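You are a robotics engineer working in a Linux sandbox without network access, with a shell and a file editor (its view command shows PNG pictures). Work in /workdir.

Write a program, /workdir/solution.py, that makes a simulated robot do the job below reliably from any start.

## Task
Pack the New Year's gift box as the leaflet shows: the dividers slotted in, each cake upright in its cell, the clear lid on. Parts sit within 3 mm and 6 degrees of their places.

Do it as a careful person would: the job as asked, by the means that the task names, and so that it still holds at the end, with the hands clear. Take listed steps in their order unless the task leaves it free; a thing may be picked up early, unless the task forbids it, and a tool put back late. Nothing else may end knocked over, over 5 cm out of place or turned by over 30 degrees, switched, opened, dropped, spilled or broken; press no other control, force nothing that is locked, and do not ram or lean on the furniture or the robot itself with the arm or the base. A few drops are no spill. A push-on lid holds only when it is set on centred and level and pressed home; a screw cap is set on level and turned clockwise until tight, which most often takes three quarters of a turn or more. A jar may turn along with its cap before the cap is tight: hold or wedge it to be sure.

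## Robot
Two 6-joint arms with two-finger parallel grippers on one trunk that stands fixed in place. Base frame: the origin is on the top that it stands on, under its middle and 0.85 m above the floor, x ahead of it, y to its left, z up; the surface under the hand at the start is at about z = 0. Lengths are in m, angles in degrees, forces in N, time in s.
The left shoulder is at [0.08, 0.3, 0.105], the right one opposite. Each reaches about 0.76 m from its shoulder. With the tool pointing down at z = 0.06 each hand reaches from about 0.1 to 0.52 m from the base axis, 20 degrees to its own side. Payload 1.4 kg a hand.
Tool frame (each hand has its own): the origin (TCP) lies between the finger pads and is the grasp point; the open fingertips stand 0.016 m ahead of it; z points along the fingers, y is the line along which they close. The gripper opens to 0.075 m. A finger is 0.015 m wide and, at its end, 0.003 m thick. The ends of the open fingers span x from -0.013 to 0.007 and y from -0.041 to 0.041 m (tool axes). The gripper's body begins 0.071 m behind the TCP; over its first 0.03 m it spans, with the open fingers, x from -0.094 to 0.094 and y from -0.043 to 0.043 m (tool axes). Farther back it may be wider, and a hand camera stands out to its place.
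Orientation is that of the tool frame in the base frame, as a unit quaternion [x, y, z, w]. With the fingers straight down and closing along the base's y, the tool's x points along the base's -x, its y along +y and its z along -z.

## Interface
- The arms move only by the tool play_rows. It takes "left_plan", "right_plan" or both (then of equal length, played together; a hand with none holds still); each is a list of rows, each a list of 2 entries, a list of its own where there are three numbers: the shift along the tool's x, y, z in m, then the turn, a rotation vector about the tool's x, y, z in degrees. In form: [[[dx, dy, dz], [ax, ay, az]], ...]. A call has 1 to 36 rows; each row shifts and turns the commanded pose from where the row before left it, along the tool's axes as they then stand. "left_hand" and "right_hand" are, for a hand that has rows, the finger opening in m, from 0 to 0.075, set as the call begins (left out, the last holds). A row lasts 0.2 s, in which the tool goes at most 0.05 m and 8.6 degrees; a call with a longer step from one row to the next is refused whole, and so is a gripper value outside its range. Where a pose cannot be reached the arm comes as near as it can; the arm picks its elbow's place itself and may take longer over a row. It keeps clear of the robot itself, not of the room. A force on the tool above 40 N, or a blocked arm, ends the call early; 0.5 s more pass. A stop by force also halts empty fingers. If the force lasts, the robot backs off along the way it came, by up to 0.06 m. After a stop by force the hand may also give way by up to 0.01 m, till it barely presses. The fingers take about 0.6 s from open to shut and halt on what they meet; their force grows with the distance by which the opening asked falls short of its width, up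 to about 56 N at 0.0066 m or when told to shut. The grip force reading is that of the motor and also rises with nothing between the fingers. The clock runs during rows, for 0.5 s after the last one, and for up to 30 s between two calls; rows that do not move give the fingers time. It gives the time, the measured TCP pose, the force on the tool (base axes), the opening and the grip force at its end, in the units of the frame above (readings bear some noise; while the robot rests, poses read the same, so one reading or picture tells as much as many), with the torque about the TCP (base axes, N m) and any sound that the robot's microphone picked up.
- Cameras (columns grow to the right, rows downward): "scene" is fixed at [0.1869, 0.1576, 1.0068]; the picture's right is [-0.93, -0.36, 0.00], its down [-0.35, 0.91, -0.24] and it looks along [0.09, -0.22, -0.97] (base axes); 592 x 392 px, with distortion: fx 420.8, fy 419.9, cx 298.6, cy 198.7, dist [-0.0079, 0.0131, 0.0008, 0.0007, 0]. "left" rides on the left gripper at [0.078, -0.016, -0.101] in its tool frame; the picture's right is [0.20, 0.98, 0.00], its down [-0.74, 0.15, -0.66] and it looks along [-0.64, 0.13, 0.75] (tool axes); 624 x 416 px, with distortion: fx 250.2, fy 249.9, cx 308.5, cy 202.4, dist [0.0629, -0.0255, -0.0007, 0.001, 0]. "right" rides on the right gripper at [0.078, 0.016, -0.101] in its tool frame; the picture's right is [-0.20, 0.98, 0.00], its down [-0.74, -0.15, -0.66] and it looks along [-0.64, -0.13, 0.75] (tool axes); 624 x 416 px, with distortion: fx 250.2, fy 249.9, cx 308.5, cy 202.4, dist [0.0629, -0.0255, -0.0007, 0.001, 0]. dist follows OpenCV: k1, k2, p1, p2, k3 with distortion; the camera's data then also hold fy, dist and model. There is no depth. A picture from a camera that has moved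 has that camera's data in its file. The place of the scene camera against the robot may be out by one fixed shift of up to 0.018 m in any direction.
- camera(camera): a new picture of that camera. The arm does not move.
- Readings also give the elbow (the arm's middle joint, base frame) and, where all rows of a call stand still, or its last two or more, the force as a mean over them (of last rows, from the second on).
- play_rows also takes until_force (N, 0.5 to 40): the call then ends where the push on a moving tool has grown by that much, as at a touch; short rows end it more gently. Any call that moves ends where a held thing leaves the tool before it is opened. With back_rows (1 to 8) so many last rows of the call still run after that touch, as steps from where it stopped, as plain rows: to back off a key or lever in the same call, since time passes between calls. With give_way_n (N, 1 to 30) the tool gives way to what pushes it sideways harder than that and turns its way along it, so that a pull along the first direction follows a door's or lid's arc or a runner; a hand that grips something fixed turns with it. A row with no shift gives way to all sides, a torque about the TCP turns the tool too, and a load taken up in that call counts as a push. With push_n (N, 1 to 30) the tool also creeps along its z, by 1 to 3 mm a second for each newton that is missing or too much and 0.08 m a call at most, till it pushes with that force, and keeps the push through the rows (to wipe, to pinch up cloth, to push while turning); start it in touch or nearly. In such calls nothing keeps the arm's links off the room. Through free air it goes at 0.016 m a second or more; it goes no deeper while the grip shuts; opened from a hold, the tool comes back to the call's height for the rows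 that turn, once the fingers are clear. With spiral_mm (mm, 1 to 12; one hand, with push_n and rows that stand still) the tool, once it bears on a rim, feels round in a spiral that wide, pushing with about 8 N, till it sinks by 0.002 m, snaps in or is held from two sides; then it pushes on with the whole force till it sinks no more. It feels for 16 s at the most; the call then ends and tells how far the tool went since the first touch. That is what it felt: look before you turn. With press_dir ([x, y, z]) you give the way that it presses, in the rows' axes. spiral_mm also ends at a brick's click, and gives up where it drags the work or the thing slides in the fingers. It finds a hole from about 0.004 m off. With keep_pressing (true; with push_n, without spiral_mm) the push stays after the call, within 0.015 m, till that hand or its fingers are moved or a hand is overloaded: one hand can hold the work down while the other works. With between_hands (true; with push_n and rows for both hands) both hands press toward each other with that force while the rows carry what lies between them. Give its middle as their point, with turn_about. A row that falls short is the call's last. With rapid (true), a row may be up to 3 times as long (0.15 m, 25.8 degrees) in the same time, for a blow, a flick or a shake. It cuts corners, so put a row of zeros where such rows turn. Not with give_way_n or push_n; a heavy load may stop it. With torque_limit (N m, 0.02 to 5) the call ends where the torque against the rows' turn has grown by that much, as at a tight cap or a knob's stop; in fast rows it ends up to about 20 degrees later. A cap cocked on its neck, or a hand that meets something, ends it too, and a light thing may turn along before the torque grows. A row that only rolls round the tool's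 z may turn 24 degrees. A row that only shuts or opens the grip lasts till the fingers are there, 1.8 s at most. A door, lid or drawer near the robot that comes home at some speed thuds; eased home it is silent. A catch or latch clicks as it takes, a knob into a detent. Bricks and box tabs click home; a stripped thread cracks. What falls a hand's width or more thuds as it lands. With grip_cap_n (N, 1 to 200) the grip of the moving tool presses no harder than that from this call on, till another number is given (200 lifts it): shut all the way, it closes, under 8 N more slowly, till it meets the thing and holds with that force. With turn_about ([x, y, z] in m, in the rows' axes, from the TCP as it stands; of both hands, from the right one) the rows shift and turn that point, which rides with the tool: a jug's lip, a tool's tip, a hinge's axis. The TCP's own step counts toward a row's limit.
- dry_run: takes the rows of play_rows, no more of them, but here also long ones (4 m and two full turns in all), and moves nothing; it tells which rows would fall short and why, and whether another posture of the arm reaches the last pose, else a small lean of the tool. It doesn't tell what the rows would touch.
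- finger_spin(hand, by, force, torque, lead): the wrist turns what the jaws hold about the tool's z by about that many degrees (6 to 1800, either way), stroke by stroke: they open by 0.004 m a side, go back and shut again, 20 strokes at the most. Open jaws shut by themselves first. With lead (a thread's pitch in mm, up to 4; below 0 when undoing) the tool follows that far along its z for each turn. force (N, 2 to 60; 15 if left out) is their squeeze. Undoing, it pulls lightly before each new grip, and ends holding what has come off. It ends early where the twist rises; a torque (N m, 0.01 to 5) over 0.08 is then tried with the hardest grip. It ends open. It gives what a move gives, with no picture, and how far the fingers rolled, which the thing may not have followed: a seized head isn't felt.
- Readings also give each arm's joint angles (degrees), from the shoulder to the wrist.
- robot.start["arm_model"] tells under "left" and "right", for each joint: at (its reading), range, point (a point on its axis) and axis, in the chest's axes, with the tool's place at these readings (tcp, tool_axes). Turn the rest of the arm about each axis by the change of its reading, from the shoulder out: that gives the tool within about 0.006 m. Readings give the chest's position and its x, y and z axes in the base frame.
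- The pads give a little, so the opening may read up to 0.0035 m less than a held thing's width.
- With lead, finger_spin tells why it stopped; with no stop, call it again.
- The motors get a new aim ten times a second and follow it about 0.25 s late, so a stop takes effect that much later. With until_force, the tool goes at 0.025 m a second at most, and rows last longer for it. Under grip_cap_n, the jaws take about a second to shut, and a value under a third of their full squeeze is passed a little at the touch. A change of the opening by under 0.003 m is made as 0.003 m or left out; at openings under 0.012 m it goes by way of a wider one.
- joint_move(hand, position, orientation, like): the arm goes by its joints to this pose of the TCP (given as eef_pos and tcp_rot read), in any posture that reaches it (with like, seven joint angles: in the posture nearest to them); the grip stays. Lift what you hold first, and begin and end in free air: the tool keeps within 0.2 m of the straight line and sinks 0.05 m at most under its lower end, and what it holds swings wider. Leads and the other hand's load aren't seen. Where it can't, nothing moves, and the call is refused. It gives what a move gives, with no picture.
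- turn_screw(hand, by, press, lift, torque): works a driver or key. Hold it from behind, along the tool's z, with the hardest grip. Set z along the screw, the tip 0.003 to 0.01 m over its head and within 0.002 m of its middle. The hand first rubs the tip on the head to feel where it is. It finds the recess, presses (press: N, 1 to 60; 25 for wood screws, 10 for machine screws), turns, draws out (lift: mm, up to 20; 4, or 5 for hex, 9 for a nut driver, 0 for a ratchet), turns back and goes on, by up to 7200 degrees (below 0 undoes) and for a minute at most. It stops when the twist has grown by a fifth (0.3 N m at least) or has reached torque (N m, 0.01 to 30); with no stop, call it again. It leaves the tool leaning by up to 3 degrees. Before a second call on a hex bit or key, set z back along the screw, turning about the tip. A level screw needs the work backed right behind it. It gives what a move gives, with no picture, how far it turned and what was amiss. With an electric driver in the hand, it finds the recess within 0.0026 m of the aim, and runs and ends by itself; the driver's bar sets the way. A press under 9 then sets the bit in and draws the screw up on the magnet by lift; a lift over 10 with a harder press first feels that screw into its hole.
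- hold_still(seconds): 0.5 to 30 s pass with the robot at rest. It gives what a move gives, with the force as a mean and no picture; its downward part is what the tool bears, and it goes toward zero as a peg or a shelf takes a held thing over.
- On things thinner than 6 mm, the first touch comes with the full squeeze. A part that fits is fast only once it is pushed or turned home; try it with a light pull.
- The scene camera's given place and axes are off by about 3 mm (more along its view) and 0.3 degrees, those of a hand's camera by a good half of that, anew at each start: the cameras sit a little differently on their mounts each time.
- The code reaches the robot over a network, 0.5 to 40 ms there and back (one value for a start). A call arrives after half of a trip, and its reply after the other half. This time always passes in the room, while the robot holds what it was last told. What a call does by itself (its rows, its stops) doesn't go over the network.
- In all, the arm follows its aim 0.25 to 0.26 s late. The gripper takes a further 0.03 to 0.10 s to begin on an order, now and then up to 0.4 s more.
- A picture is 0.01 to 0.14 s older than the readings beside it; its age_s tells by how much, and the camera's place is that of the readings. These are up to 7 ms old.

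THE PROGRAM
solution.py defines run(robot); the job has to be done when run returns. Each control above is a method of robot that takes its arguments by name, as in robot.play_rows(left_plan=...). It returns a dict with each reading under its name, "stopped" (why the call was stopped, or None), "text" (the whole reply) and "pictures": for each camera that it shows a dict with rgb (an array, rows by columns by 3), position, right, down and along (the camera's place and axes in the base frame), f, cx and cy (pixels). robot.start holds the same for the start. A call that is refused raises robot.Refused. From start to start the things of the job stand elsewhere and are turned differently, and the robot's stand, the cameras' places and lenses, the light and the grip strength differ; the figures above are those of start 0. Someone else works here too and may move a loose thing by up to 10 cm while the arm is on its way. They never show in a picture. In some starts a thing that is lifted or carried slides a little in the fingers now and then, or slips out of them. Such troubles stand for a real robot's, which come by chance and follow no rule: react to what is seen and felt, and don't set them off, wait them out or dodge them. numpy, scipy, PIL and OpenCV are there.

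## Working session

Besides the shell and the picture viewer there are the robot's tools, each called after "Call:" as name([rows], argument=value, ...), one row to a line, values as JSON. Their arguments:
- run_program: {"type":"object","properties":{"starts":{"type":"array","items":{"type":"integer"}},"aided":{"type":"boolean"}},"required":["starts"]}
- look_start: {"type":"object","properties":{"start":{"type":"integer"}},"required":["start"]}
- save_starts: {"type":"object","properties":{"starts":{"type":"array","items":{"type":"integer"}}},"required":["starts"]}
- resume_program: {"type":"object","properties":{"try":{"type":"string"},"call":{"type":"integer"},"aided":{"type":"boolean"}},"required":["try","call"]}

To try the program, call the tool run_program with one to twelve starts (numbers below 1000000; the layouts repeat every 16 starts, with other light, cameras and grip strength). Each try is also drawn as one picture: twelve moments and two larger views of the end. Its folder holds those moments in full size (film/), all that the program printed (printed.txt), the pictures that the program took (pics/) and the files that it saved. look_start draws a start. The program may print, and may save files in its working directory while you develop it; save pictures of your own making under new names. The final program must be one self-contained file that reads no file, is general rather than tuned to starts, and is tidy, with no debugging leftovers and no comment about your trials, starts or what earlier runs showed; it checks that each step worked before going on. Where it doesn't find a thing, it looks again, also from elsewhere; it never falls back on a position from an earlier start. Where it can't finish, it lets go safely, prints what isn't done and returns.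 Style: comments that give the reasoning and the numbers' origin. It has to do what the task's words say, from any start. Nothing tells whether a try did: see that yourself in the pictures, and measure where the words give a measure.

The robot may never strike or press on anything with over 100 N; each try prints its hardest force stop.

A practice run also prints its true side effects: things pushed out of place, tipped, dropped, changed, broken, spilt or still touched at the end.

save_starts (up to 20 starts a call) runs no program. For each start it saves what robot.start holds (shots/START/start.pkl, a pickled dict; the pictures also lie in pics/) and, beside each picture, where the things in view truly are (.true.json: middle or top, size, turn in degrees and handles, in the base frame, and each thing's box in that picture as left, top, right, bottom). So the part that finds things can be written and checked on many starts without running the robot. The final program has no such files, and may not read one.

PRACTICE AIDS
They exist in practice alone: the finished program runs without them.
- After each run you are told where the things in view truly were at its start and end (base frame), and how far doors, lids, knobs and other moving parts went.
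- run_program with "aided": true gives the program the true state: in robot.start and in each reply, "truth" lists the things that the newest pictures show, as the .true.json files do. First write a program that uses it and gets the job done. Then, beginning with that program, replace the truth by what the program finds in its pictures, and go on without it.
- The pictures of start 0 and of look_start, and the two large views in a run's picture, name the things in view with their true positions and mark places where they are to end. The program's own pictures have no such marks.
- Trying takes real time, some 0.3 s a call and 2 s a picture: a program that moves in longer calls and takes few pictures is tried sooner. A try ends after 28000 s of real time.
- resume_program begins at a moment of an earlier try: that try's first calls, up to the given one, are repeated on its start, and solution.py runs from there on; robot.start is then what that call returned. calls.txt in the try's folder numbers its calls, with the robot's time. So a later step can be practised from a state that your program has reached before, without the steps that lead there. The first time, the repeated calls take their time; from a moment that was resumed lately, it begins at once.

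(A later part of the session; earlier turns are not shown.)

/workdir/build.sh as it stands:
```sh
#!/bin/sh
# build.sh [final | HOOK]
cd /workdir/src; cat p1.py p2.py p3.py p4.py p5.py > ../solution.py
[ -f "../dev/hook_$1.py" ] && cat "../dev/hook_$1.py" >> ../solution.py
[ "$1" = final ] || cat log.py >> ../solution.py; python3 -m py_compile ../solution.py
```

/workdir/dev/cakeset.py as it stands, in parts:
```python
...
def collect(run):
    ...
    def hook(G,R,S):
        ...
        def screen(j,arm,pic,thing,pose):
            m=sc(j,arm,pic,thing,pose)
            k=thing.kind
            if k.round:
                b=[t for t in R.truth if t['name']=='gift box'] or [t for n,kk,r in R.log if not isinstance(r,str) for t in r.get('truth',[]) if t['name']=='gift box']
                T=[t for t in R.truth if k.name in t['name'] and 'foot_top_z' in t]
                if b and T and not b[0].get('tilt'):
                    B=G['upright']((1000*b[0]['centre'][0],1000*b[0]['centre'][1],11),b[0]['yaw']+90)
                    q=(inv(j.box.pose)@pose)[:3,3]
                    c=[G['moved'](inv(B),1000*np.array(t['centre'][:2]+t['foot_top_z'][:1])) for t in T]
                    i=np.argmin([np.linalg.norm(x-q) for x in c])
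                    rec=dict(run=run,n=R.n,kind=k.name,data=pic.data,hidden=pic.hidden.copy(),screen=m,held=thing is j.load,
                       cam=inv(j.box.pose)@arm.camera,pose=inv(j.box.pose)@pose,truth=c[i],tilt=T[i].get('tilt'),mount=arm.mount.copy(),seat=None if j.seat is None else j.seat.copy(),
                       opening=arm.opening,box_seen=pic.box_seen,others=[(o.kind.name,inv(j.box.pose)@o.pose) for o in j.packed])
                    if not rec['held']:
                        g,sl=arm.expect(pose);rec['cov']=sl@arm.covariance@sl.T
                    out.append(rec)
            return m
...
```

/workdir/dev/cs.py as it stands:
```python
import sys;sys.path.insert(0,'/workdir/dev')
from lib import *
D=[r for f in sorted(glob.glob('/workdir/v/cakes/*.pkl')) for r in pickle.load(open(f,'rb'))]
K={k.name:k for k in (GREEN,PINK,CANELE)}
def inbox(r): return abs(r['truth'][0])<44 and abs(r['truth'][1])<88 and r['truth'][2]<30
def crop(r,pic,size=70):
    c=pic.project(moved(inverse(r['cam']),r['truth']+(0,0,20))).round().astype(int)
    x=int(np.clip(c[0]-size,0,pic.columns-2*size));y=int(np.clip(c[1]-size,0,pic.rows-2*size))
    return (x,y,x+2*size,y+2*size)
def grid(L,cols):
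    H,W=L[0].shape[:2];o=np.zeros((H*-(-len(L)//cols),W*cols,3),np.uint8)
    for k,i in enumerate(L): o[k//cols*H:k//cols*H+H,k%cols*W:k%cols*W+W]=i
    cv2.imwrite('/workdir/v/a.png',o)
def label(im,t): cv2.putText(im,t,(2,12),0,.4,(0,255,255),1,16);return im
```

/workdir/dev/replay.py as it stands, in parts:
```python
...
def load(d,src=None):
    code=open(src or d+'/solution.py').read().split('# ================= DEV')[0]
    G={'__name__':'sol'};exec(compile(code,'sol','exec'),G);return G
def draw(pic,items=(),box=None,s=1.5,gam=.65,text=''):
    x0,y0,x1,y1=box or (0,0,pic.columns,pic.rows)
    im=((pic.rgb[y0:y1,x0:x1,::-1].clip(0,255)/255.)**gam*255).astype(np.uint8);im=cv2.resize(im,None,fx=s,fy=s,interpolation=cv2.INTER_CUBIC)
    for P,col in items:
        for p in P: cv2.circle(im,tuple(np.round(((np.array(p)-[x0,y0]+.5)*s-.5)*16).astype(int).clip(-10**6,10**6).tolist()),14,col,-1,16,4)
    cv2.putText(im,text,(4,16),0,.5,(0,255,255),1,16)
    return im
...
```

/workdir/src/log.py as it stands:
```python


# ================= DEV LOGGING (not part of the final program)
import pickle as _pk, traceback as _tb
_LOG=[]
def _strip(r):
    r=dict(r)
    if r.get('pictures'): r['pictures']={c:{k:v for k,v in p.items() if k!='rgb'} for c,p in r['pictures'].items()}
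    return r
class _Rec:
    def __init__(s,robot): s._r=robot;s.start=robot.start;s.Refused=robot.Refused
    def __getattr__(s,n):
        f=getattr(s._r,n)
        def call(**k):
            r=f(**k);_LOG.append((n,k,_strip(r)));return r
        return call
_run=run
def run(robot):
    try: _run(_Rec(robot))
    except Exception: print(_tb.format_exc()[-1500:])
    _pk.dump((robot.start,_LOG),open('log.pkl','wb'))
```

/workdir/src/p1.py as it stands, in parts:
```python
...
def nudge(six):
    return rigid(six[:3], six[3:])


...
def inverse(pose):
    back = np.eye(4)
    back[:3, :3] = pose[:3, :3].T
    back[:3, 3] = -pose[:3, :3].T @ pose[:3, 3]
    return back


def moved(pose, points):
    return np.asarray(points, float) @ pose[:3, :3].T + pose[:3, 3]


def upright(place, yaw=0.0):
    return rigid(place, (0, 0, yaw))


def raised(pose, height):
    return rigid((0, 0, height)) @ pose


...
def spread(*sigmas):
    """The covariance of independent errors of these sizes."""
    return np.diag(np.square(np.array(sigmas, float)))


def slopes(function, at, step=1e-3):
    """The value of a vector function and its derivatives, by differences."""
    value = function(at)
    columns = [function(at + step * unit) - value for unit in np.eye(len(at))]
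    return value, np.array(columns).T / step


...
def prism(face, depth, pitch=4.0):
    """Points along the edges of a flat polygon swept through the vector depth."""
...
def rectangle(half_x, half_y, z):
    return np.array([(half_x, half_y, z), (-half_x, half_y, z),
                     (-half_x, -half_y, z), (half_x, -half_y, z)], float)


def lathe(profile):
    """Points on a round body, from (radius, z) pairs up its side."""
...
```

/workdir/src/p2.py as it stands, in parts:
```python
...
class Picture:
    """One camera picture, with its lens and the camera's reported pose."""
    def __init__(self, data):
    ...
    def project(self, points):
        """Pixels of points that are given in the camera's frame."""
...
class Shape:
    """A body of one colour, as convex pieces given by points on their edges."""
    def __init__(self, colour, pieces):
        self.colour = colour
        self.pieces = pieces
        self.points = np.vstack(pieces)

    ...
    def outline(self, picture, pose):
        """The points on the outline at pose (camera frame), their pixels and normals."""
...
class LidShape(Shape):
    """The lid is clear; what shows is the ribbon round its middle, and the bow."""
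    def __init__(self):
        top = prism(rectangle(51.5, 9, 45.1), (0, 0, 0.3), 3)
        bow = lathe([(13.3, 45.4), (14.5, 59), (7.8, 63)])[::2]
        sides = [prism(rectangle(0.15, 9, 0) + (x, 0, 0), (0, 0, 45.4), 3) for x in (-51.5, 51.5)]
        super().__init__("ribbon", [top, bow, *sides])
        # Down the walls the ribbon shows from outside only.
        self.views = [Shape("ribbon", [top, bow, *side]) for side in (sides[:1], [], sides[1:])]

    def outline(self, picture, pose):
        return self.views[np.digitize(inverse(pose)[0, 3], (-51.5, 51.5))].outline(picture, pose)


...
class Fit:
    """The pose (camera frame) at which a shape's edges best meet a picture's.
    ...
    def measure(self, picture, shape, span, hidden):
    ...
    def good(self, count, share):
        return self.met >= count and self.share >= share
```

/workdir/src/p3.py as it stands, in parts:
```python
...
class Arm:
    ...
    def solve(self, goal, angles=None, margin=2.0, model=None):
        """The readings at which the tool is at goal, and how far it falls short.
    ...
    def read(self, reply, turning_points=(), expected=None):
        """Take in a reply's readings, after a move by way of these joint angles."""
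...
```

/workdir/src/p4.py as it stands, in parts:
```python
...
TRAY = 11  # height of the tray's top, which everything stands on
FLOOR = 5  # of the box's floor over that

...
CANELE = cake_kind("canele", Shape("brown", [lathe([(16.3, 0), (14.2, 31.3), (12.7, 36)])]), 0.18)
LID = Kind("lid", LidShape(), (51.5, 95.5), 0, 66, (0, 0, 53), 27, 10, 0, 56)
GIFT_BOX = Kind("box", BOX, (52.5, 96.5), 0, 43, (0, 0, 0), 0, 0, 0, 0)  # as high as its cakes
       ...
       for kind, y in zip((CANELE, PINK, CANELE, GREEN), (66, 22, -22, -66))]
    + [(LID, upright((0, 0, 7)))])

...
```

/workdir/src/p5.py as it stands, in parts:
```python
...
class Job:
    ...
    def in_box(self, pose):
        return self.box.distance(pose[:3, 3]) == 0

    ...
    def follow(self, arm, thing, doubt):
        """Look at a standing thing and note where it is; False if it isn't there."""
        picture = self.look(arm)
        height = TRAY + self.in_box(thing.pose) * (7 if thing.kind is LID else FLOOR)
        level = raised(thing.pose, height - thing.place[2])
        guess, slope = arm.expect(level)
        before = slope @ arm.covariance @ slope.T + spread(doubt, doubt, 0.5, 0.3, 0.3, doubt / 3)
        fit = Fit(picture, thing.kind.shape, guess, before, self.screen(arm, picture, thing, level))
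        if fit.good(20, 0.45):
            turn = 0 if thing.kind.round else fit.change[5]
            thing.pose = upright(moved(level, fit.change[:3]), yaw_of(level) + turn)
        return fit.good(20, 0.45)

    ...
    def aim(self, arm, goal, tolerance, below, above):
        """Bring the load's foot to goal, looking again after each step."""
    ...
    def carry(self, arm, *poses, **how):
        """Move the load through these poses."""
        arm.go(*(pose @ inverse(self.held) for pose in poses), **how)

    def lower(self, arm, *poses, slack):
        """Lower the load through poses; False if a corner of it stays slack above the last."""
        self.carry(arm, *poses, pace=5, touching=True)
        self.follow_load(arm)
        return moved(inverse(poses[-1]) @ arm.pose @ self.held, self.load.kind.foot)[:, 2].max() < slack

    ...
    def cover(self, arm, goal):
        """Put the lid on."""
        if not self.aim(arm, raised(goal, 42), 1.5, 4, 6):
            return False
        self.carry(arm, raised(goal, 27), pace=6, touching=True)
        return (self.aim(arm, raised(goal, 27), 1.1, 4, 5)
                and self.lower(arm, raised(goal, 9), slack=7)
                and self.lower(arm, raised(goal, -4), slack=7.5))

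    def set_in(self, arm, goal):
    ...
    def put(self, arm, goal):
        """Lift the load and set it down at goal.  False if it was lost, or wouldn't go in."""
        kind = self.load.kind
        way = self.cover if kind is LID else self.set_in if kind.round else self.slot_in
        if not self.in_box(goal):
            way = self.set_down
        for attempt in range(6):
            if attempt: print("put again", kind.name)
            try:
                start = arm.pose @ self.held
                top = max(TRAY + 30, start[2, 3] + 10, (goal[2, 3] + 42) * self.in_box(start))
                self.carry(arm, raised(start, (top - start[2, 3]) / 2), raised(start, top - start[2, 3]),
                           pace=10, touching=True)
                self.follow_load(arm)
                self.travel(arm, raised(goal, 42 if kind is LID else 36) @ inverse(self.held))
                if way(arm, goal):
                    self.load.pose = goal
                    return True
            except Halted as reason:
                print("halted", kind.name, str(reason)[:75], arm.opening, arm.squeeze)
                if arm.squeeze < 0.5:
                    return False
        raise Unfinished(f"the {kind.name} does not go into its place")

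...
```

View /workdir/v/a.png

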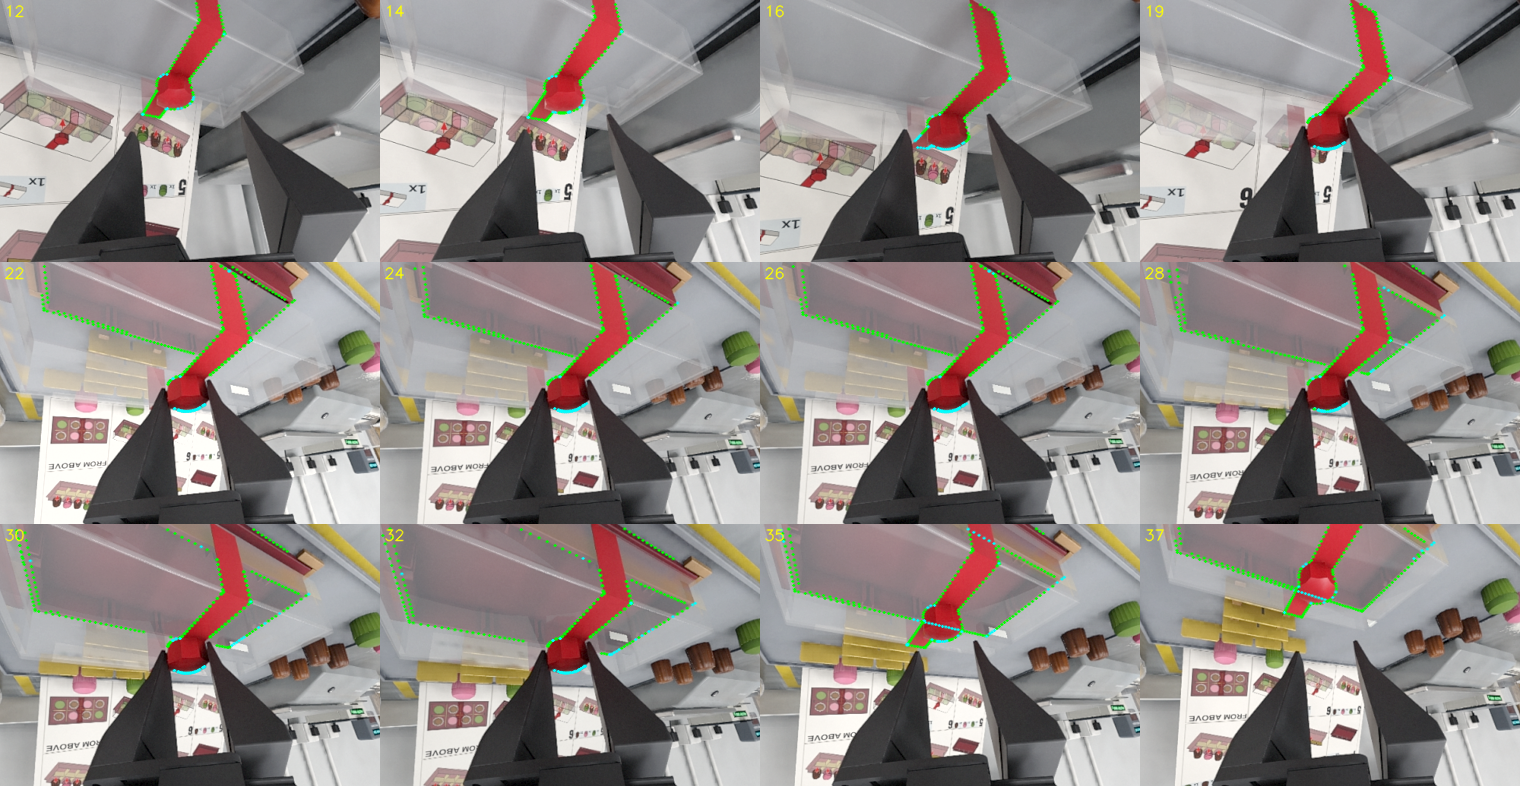

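```bash
cd /workdir && python3 - <<'E'
import pickle
for run in ('015_start7','015_start0','015_start8','015_start19'):
  s,log=pickle.load(open(f'/workdir/runs/{run}/log.pkl','rb'))
  print(run)
  for i,(n,k,r) in list(enumerate(log))[-10:]:
    T={t['name']:(t['centre'],t['yaw'],t['tilt']) for t in r.get('truth',[]) if t['name'].startswith('gift')}
    h='left' if 'left_plan' in k else 'right'
    if n!='camera': print(i+1,{a:b for a,b in k.items() if 'plan' not in a},r[h+'_eef_pos'],r[h+'_contact_force'],T,[l for l in r['text'].split('\n') if 'sound' in l or 'hear' in l])
E
ls start0/pics; python3 -c "
import json;d=json.load(open('/workdir/start0/pics/000_scene.json'));print(d)"
```

```text
015_start7
38 {} [0.2577, -0.1512, 0.1044] [1.0, -4.3, 2.9] {'gift box lid': ([0.27, -0.139, 0.058], -97.0, 0), 'gift box': ([0.271, -0.14, 0.025], -98.0, 0), 'gift packing tray': ([0.38, -0.054, 0.011], -98.0, 0)} []
40 {} [0.2583, -0.1506, 0.0942] [-1.1, 2.9, 3.4] {'gift box lid': ([0.271, -0.138, 0.049], -97.0, 0), 'gift box': ([0.271, -0.139, 0.025], -97.0, 0), 'gift packing tray': ([0.38, -0.054, 0.011], -98.0, 0)} []
42 {'left_hand': 0.0378, 'grip_cap_n': 200} [0.2591, -0.1509, 0.0936] [0.2, 1.0, 2.6] {'gift box lid': ([0.269, -0.141, 0.049], -97.0, 0), 'gift box': ([0.271, -0.139, 0.025], -98.0, 0), 'gift packing tray': ([0.38, -0.054, 0.011], -98.0, 0)} []
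43 {} [0.2603, -0.1503, 0.1233] [0.8, 0.0, -3.3] {'gift box lid': ([0.269, -0.141, 0.049], -97.0, 0), 'gift box': ([0.271, -0.139, 0.025], -98.0, 0), 'gift packing tray': ([0.38, -0.054, 0.011], -98.0, 0)} []
45 {} [0.2609, -0.1509, 0.1602] [-3.4, 8.8, -4.0] {'gift box lid': ([0.269, -0.141, 0.049], -97.0, 0), 'gift box': ([0.271, -0.139, 0.025], -98.0, 0), 'gift packing tray': ([0.38, -0.054, 0.011], -98.0, 0)} []
47 {'left_hand': 0.075} [0.2604, 0.3651, 0.1526] [4.9, -0.5, 2.1] {'gift box lid': ([0.269, -0.141, 0.049], -97.0, 0)} []
015_start0
29 {} [0.2538, -0.1759, 0.1011] [3.3, -0.5, 3.1] {'gift box lid': ([0.26, -0.18, 0.06], -101.0, 1), 'gift box': ([0.26, -0.18, 0.025], -101.0, 0), 'gift packing tray': ([0.374, -0.101, 0.011], -101.0, 0)} []
31 {} [0.2558, -0.1742, 0.0896] [-0.7, -2.5, 5.2] {'gift box lid': ([0.262, -0.179, 0.049], -101.0, 0), 'gift box': ([0.26, -0.18, 0.025], -101.0, 0), 'gift packing tray': ([0.374, -0.101, 0.011], -101.0, 0)} []
33 {'right_hand': 0.0378, 'grip_cap_n': 200} [0.2564, -0.1741, 0.0889] [0.6, -1.9, 4.4] {'gift box lid': ([0.263, -0.18, 0.049], -101.0, 0), 'gift box': ([0.261, -0.181, 0.025], -101.0, 0), 'gift packing tray': ([0.374, -0.101, 0.011], -101.0, 0)} []
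34 {} [0.256, -0.1748, 0.1163] [-2.1, -1.8, -4.2] {'gift box lid': ([0.263, -0.18, 0.049], -101.0, 0), 'gift box': ([0.261, -0.181, 0.025], -101.0, 0), 'gift packing tray': ([0.374, -0.101, 0.011], -101.0, 0)} []
36 {} [0.2573, -0.1745, 0.1497] [-1.9, -3.1, -3.9] {'gift box lid': ([0.263, -0.18, 0.049], -101.0, 0), 'gift box': ([0.261, -0.181, 0.025], -101.0, 0), 'gift packing tray': ([0.374, -0.101, 0.011], -101.0, 0)} []
38 {'right_hand': 0.075} [0.2415, -0.3687, 0.1505] [-3.0, 3.5, -4.2] {'gift box lid': ([0.263, -0.18, 0.049], -101.0, 0), 'gift box': ([0.261, -0.181, 0.025], -101.0, 0)} []
015_start8
29 {} [0.2973, -0.062, 0.1087] [5.0, -9.2, 3.7] {'gift box lid': ([0.298, -0.067, 0.074], -83.0, 0), 'gift box': ([0.3, -0.067, 0.025], -83.0, 0), 'gift packing tray': ([0.383, 0.044, 0.011], -83.0, 0)} []
31 {} [0.2954, -0.0626, 0.0911] [5.9, -8.4, 2.5] {'gift box lid': ([0.298, -0.067, 0.057], -83.0, 0), 'gift box': ([0.299, -0.067, 0.025], -83.0, 0), 'gift packing tray': ([0.383, 0.044, 0.011], -83.0, 0)} []
33 {} [0.2973, -0.0609, 0.0828] [4.9, -7.1, 4.1] {'gift box lid': ([0.298, -0.066, 0.049], -83.0, 0), 'gift box': ([0.299, -0.067, 0.025], -83.0, 0), 'gift packing tray': ([0.383, 0.044, 0.011], -83.0, 0)} []
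35 {'left_hand': 0.037700000000000004, 'grip_cap_n': 200} [0.2969, -0.0611, 0.0825] [-0.1, 1.0, -0.9] {'gift box lid': ([0.298, -0.066, 0.049], -83.0, 0), 'gift box': ([0.299, -0.067, 0.025], -83.0, 0), 'gift packing tray': ([0.383, 0.044, 0.011], -83.0, 0)} []
36 {} [0.2968, -0.0617, 0.1142] [-5.7, 8.4, -3.6] {'gift box lid': ([0.298, -0.066, 0.049], -83.0, 0), 'gift box': ([0.299, -0.067, 0.025], -83.0, 0), 'gift packing tray': ([0.383, 0.044, 0.011], -83.0, 0)} []
38 {'left_hand': 0.075} [0.2579, 0.3751, 0.152] [3.6, 1.4, 2.5] {'gift box lid': ([0.298, -0.066, 0.049], -83.0, 0)} []
015_start19
38 {} [0.2716, -0.1314, 0.0935] [-0.2, -1.6, 2.4] {'gift box lid': ([0.27, -0.139, 0.057], -94.0, 2), 'gift box': ([0.271, -0.14, 0.025], -95.0, 0), 'gift packing tray': ([0.375, -0.049, 0.011], -95.0, 0)} []
40 {} [0.273, -0.1323, 0.085] [-1.9, 0.3, 3.9] {'gift box lid': ([0.27, -0.139, 0.049], -94.0, 0), 'gift box': ([0.271, -0.14, 0.025], -95.0, 0), 'gift packing tray': ([0.375, -0.049, 0.011], -95.0, 0)} []
42 {'left_hand': 0.0378, 'grip_cap_n': 200} [0.273, -0.1322, 0.0834] [-1.1, 0.1, 2.7] {'gift box lid': ([0.27, -0.139, 0.049], -94.0, 0), 'gift box': ([0.271, -0.14, 0.025], -95.0, 0), 'gift packing tray': ([0.375, -0.049, 0.011], -95.0, 0)} []
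43 {} [0.2729, -0.1316, 0.1112] [-2.5, 5.0, -4.3] {'gift box lid': ([0.271, -0.139, 0.049], -94.0, 0), 'gift box': ([0.271, -0.14, 0.025], -95.0, 0), 'gift packing tray': ([0.375, -0.049, 0.011], -95.0, 0)} []
45 {} [0.273, -0.1322, 0.1169] [-4.0, 8.8, -3.8] {'gift box lid': ([0.271, -0.139, 0.049], -94.0, 0), 'gift box': ([0.271, -0.14, 0.025], -95.0, 0), 'gift packing tray': ([0.375, -0.049, 0.011], -95.0, 0)} []
46 {'left_hand': 0.075} [0.2438, 0.3712, 0.153] [4.9, -0.3, 2.9] {'gift box lid': ([0.271, -0.139, 0.049], -94.0, 0)} []
000_left.json
000_left.png
000_right.json
000_right.png
000_scene.json
000_scene.png
{'position': [0.1869, 0.1576, 1.0068], 'right': [-0.9335, -0.3587, 0.0], 'down': [-0.3481, 0.906, -0.2408], 'along': [0.0864, -0.2247, -0.9706], 'f': 420.8, 'cx': 298.6, 'cy': 198.7, 'fy': 419.9, 'dist': [-0.0079, 0.0131, 0.0008, 0.0007, 0], 'model': 'radial', 'age_s': 0.105}
```

View /workdir/runs/015_start8/film.png

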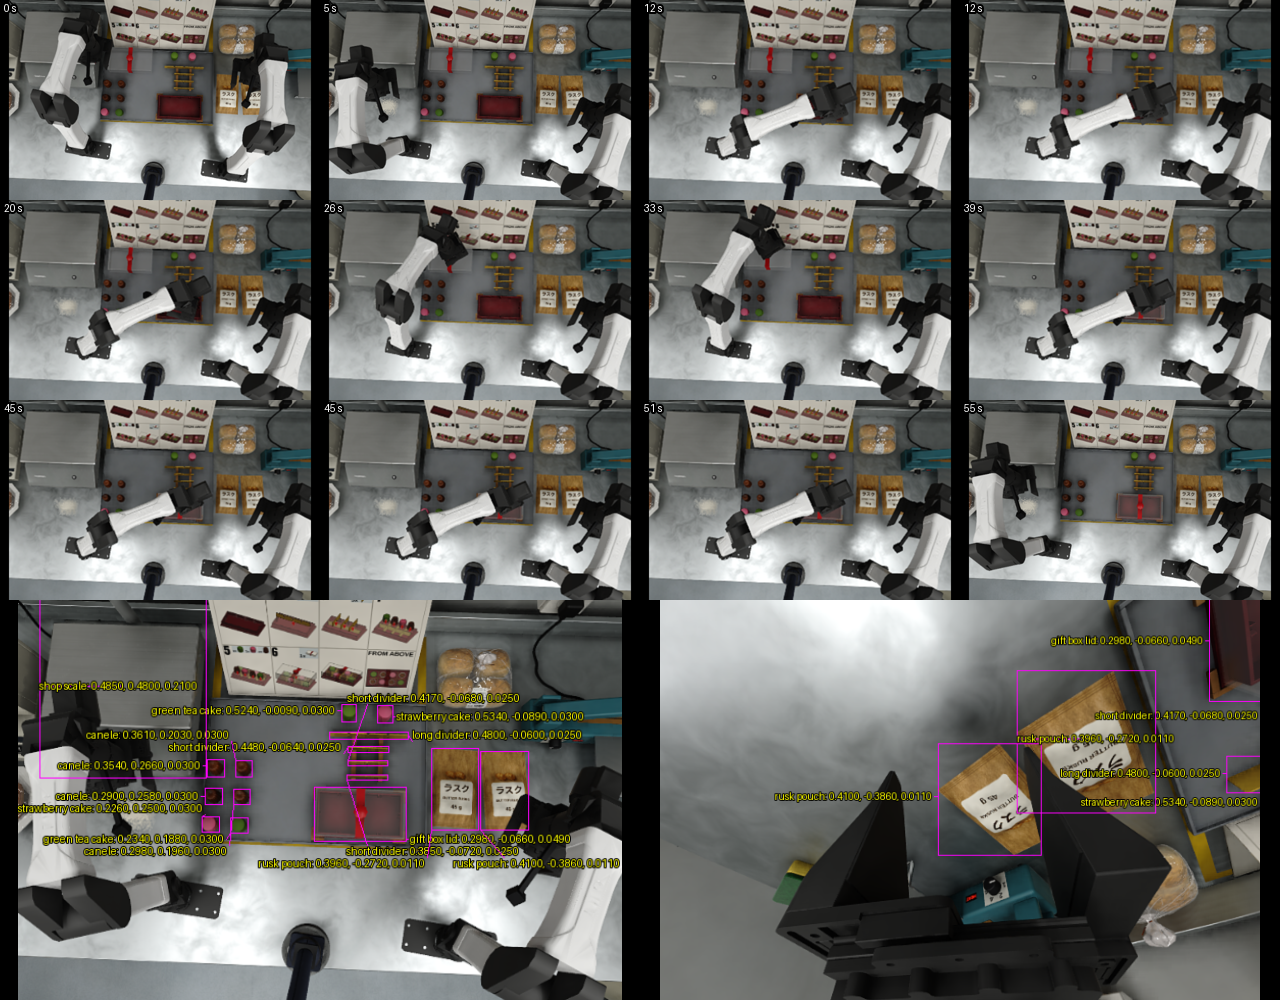

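```bash
cd /workdir && sed -e 's/if k.round:/if k.name=="lid":/' -e 's#v/cakes#v/lids#g' dev/cakeset.py > dev/lidset.py && sed -i "s/c=\[G\['moved'\]/yaw=T[0]['yaw']-b[0]['yaw'];c=[G['moved']/; s/opening=arm.opening/yaw=yaw,opening=arm.opening/" dev/lidset.py && python3 dev/lidset.py 015_start0 015_start7 015_start8 015_start19 && cat > /tmp/c.py <<'E'
import sys;sys.path.insert(0,'/workdir/dev')
from cs import *
D=[r for f in sorted(glob.glob('/workdir/v/lids/*.pkl')) for r in pickle.load(open(f,'rb'))]
def make(q):
    X,W,T,r0,r1,z1,r2,z2=q
    S=LidShape.__new__(LidShape)
    line=lambda a,b,n:np.array(a)+np.outer((np.arange(n)+.5)/n,np.subtract(b,a))
    top=np.vstack([line((-X,s*W,T),(X,s*W,T),34) for s in(1,-1)]+[line((s*X,-W,T),(s*X,W,T),6) for s in(1,-1)]+[rectangle(X,W,T)])
    A=np.radians(np.arange(0,360,12));bow=np.array([(r*np.cos(a),r*np.sin(a),z) for r,z in[(r0,T),*line((r0,T),(r1,z1),3),(r1,z1),(r2,z2)] for a in A])
    sides=[np.vstack([line((x,s*W,0),(x,s*W,T),15) for s in(1,-1)]+[line((x,-W,0),(x,W,0),6),[(x,s*W,z) for s in(1,-1) for z in(0,T)]]) for x in(-X,X)]
    Shape.__init__(S,'ribbon',[top,bow,*sides]);S.views=[Shape('ribbon',[top,bow,*s]) for s in(sides[:1],[],sides[1:])];return S
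q=np.array([51.5,9,47,13.3,14.5,60,7.8,64.]);q0=q.copy()
for it in range(4):
    obs=[];S=make(q)
    for r in D:
        p=r.get('pic') or Picture(r['data']);r['pic']=p;p.hidden=r['hidden']
        G0=inverse(r['cam'])@upright(r['truth'],r['yaw'])
        s=.7 if r['box_seen'] and abs(r['truth'][0])<60 else 6;t=.8 if r['held'] else .3
        C=spread(s,s,s,t,t,.6);f=Fit(p,S,G0,C,r['screen'])
        if not f.good(25,.5): continue
        P,n,found,_=f.measure(p,S,3,p.hidden|r['screen'])
        obs.append((r,G0,np.sqrt(np.diag(C)),f.change,np.array([np.argmin(np.linalg.norm(S.points-x,axis=1)) for x in P]),n,found,f))
    H=np.eye(len(q))/3**2;g=H@(q-q0);Xs=[make(q+d).points for d in np.vstack([np.zeros(len(q)),1e-3*np.eye(len(q))])]
    for r,G0,sd,ch,idx,n,found,f in obs:
        m=lambda X,c:((r['pic'].project(moved(G0@nudge(c),X[idx]))-found)*n).sum(1)
        e,Jc=slopes(lambda c:m(Xs[0],c),ch);Jq=np.array([m(X,ch)-e for X in Xs[1:]]).T/1e-3
        w=1/(4*(.25+e*e));A=(Jc.T*w)@Jc+np.diag(1/sd**2);B=(Jq.T*w)@Jc;gc=(Jc.T*w)@e+ch/sd**2
        H+=(Jq.T*w)@Jq-B@np.linalg.solve(A,B.T);g+=(Jq.T*w)@e-B@np.linalg.solve(A,gc)
    q=q-np.linalg.solve(H,g);print(len(obs),q,'sd',np.sqrt(np.diag(np.linalg.inv(H))),np.mean([o[-1].share for o in obs]))
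L=[]
for o in obs[::5][:12]:
    r,f=o[0],o[-1];p=r['pic'];r2=dict(r,truth=r['truth']+(0,0,35))
    L.append(label(draw(p,[(S.outline(p,f.pose)[1],(0,255,255))],crop(r2,p,45),4),f"{r['run']} {r['n']} {f.met}/{f.due}"))
grid(L,4)
E
python3 /tmp/c.py
```

```text
015_start0 12
015_start7 15
015_start8 12
015_start19 15
52 [51.49  9.11 47.78 13.29 14.48 61.1   9.39 64.27] sd [0.1  0.02 0.14 0.06 0.1  0.19 0.9  0.4 ] 0.7606767395369638
54 [51.49  9.13 48.06 13.24 14.48 61.52 10.19 64.35] sd [0.09 0.02 0.15 0.05 0.1  0.19 0.7  0.34] 0.7755468850270311
52 [51.49  9.13 48.14 13.23 14.47 61.67 10.88 64.21] sd [0.09 0.02 0.15 0.06 0.1  0.19 0.55 0.3 ] 0.7852612678314913
53 [51.49  9.13 48.15 13.21 14.48 61.66 11.22 64.1 ] sd [0.09 0.02 0.15 0.06 0.1  0.19 0.46 0.28] 0.7816941742548937
```

View /workdir/v/a.png

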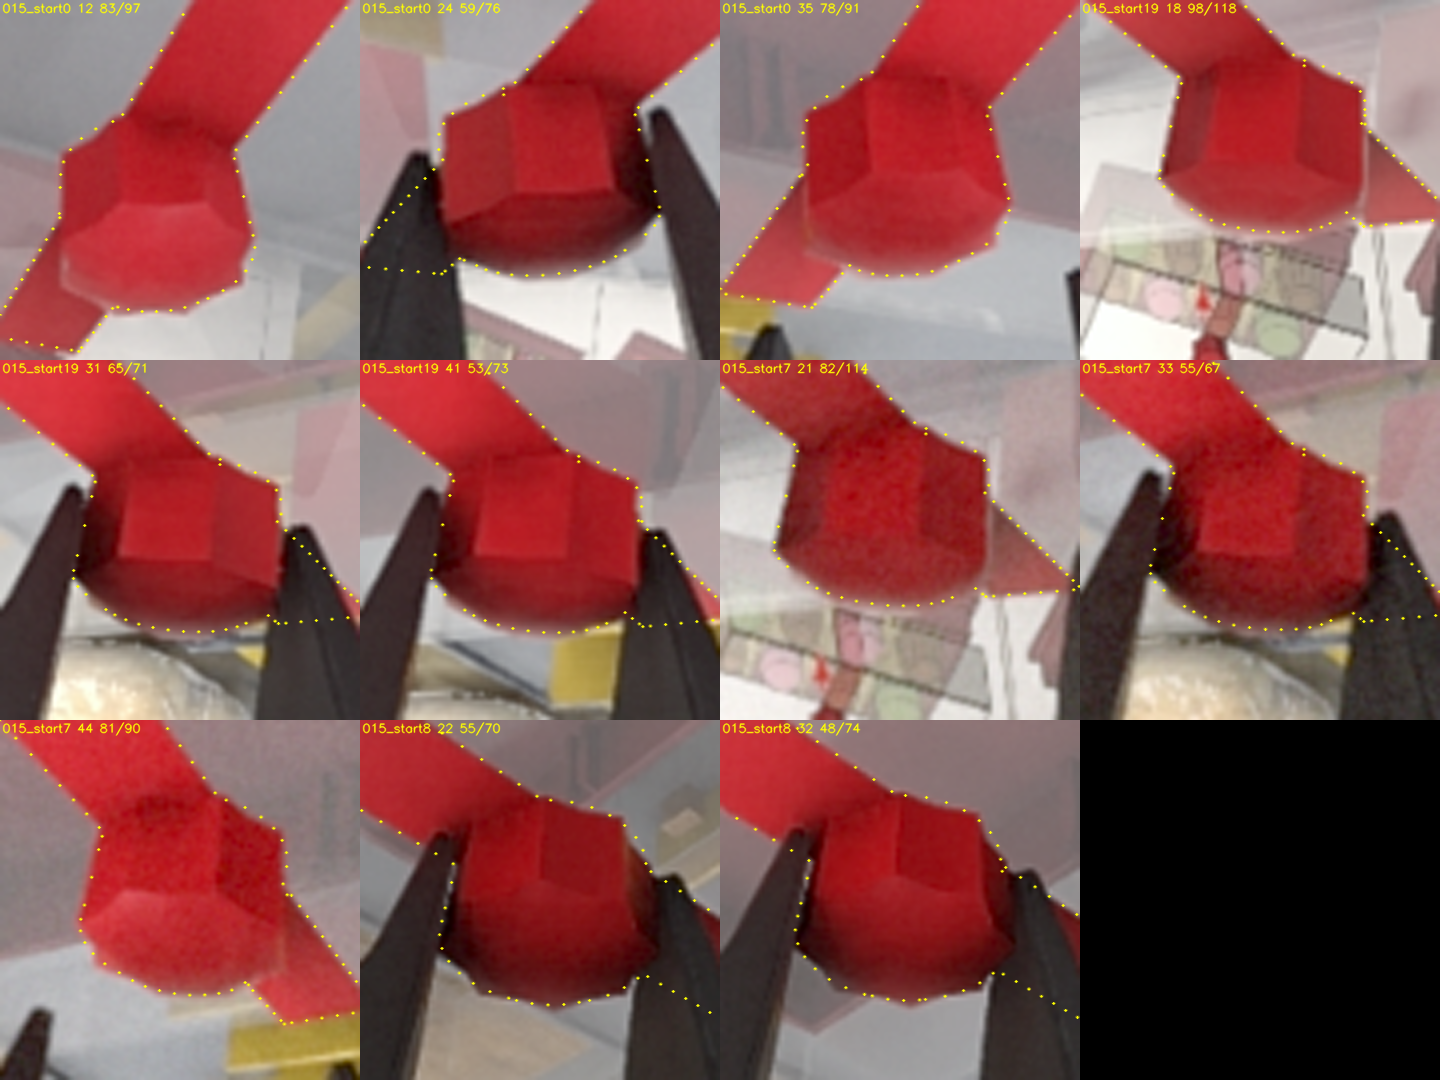

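```bash
cd /workdir && python3 - <<'E'
def sub(f,a,b):
    s=open('src/'+f).read();assert s.count(a)==1,(f,a,s.count(a));open('src/'+f,'w').write(s.replace(a,b))
sub('p2.py',"""        top = prism(rectangle(51.5, 9, 45.1), (0, 0, 0.3), 3)
        bow = lathe([(13.3, 45.4), (14.5, 59), (7.8, 63)])[::2]
        sides = [prism(rectangle(0.15, 9, 0) + (x, 0, 0), (0, 0, 45.4), 3) for x in (-51.5, 51.5)]
""","""        top = prism(rectangle(51.5, 9.1, 47.9), (0, 0, 0.3), 3)
        bow = lathe([(13.2, 48.2), (14.5, 61.7), (10.5, 64.3)])[::2]
        sides = [prism(rectangle(0.15, 9.1, 0) + (x, 0, 0), (0, 0, 48.2), 3) for x in (-51.5, 51.5)]
""")
sub('p4.py',"(0, 0, 53), 27, 10, 0, 56)","(0, 0, 58), 28, 10, 0, 56)")
sub('p4.py',"[(LID, upright((0, 0, 7)))]","[(LID, upright((0, 0, FLOOR)))]")
sub('p4.py',"FLOOR = 5  # of the box's floor over that","FLOOR = 5  # of the box's floor, and of the flange that the lid stands on, over that")
sub('p5.py',"self.in_box(thing.pose) * (7 if thing.kind is LID else FLOOR)","FLOOR * self.in_box(thing.pose)")
sub('p5.py',"""        if not self.aim(arm, raised(goal, 42), 1.5, 4, 6):
            return False
        self.carry(arm, raised(goal, 27), pace=6, touching=True)
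        return (self.aim(arm, raised(goal, 27), 1.1, 4, 5)
                and self.lower(arm, raised(goal, 9), slack=7)
                and self.lower(arm, raised(goal, -4), slack=7.5))
""","""        return (self.aim(arm, raised(goal, 45), 2.5, 4.5, 6)
                and self.lower(arm, raised(goal, 32), slack=8)
                and self.aim(arm, raised(goal, 32), 1.1, 4, 5)
                and self.lower(arm, raised(goal, 14), slack=7)
                and self.lower(arm, raised(goal, 3), slack=6)
                and self.aim(arm, raised(goal, 2), 1.3, 4, 4)
                and self.lower(arm, raised(goal, -3), slack=5.5))
""")
sub('p5.py',"raised(goal, 42 if kind is LID else 36) @ inverse","raised(goal, 45 if kind is LID else 36) @ inverse")
E
./build.sh
```

```text
(no output)
```

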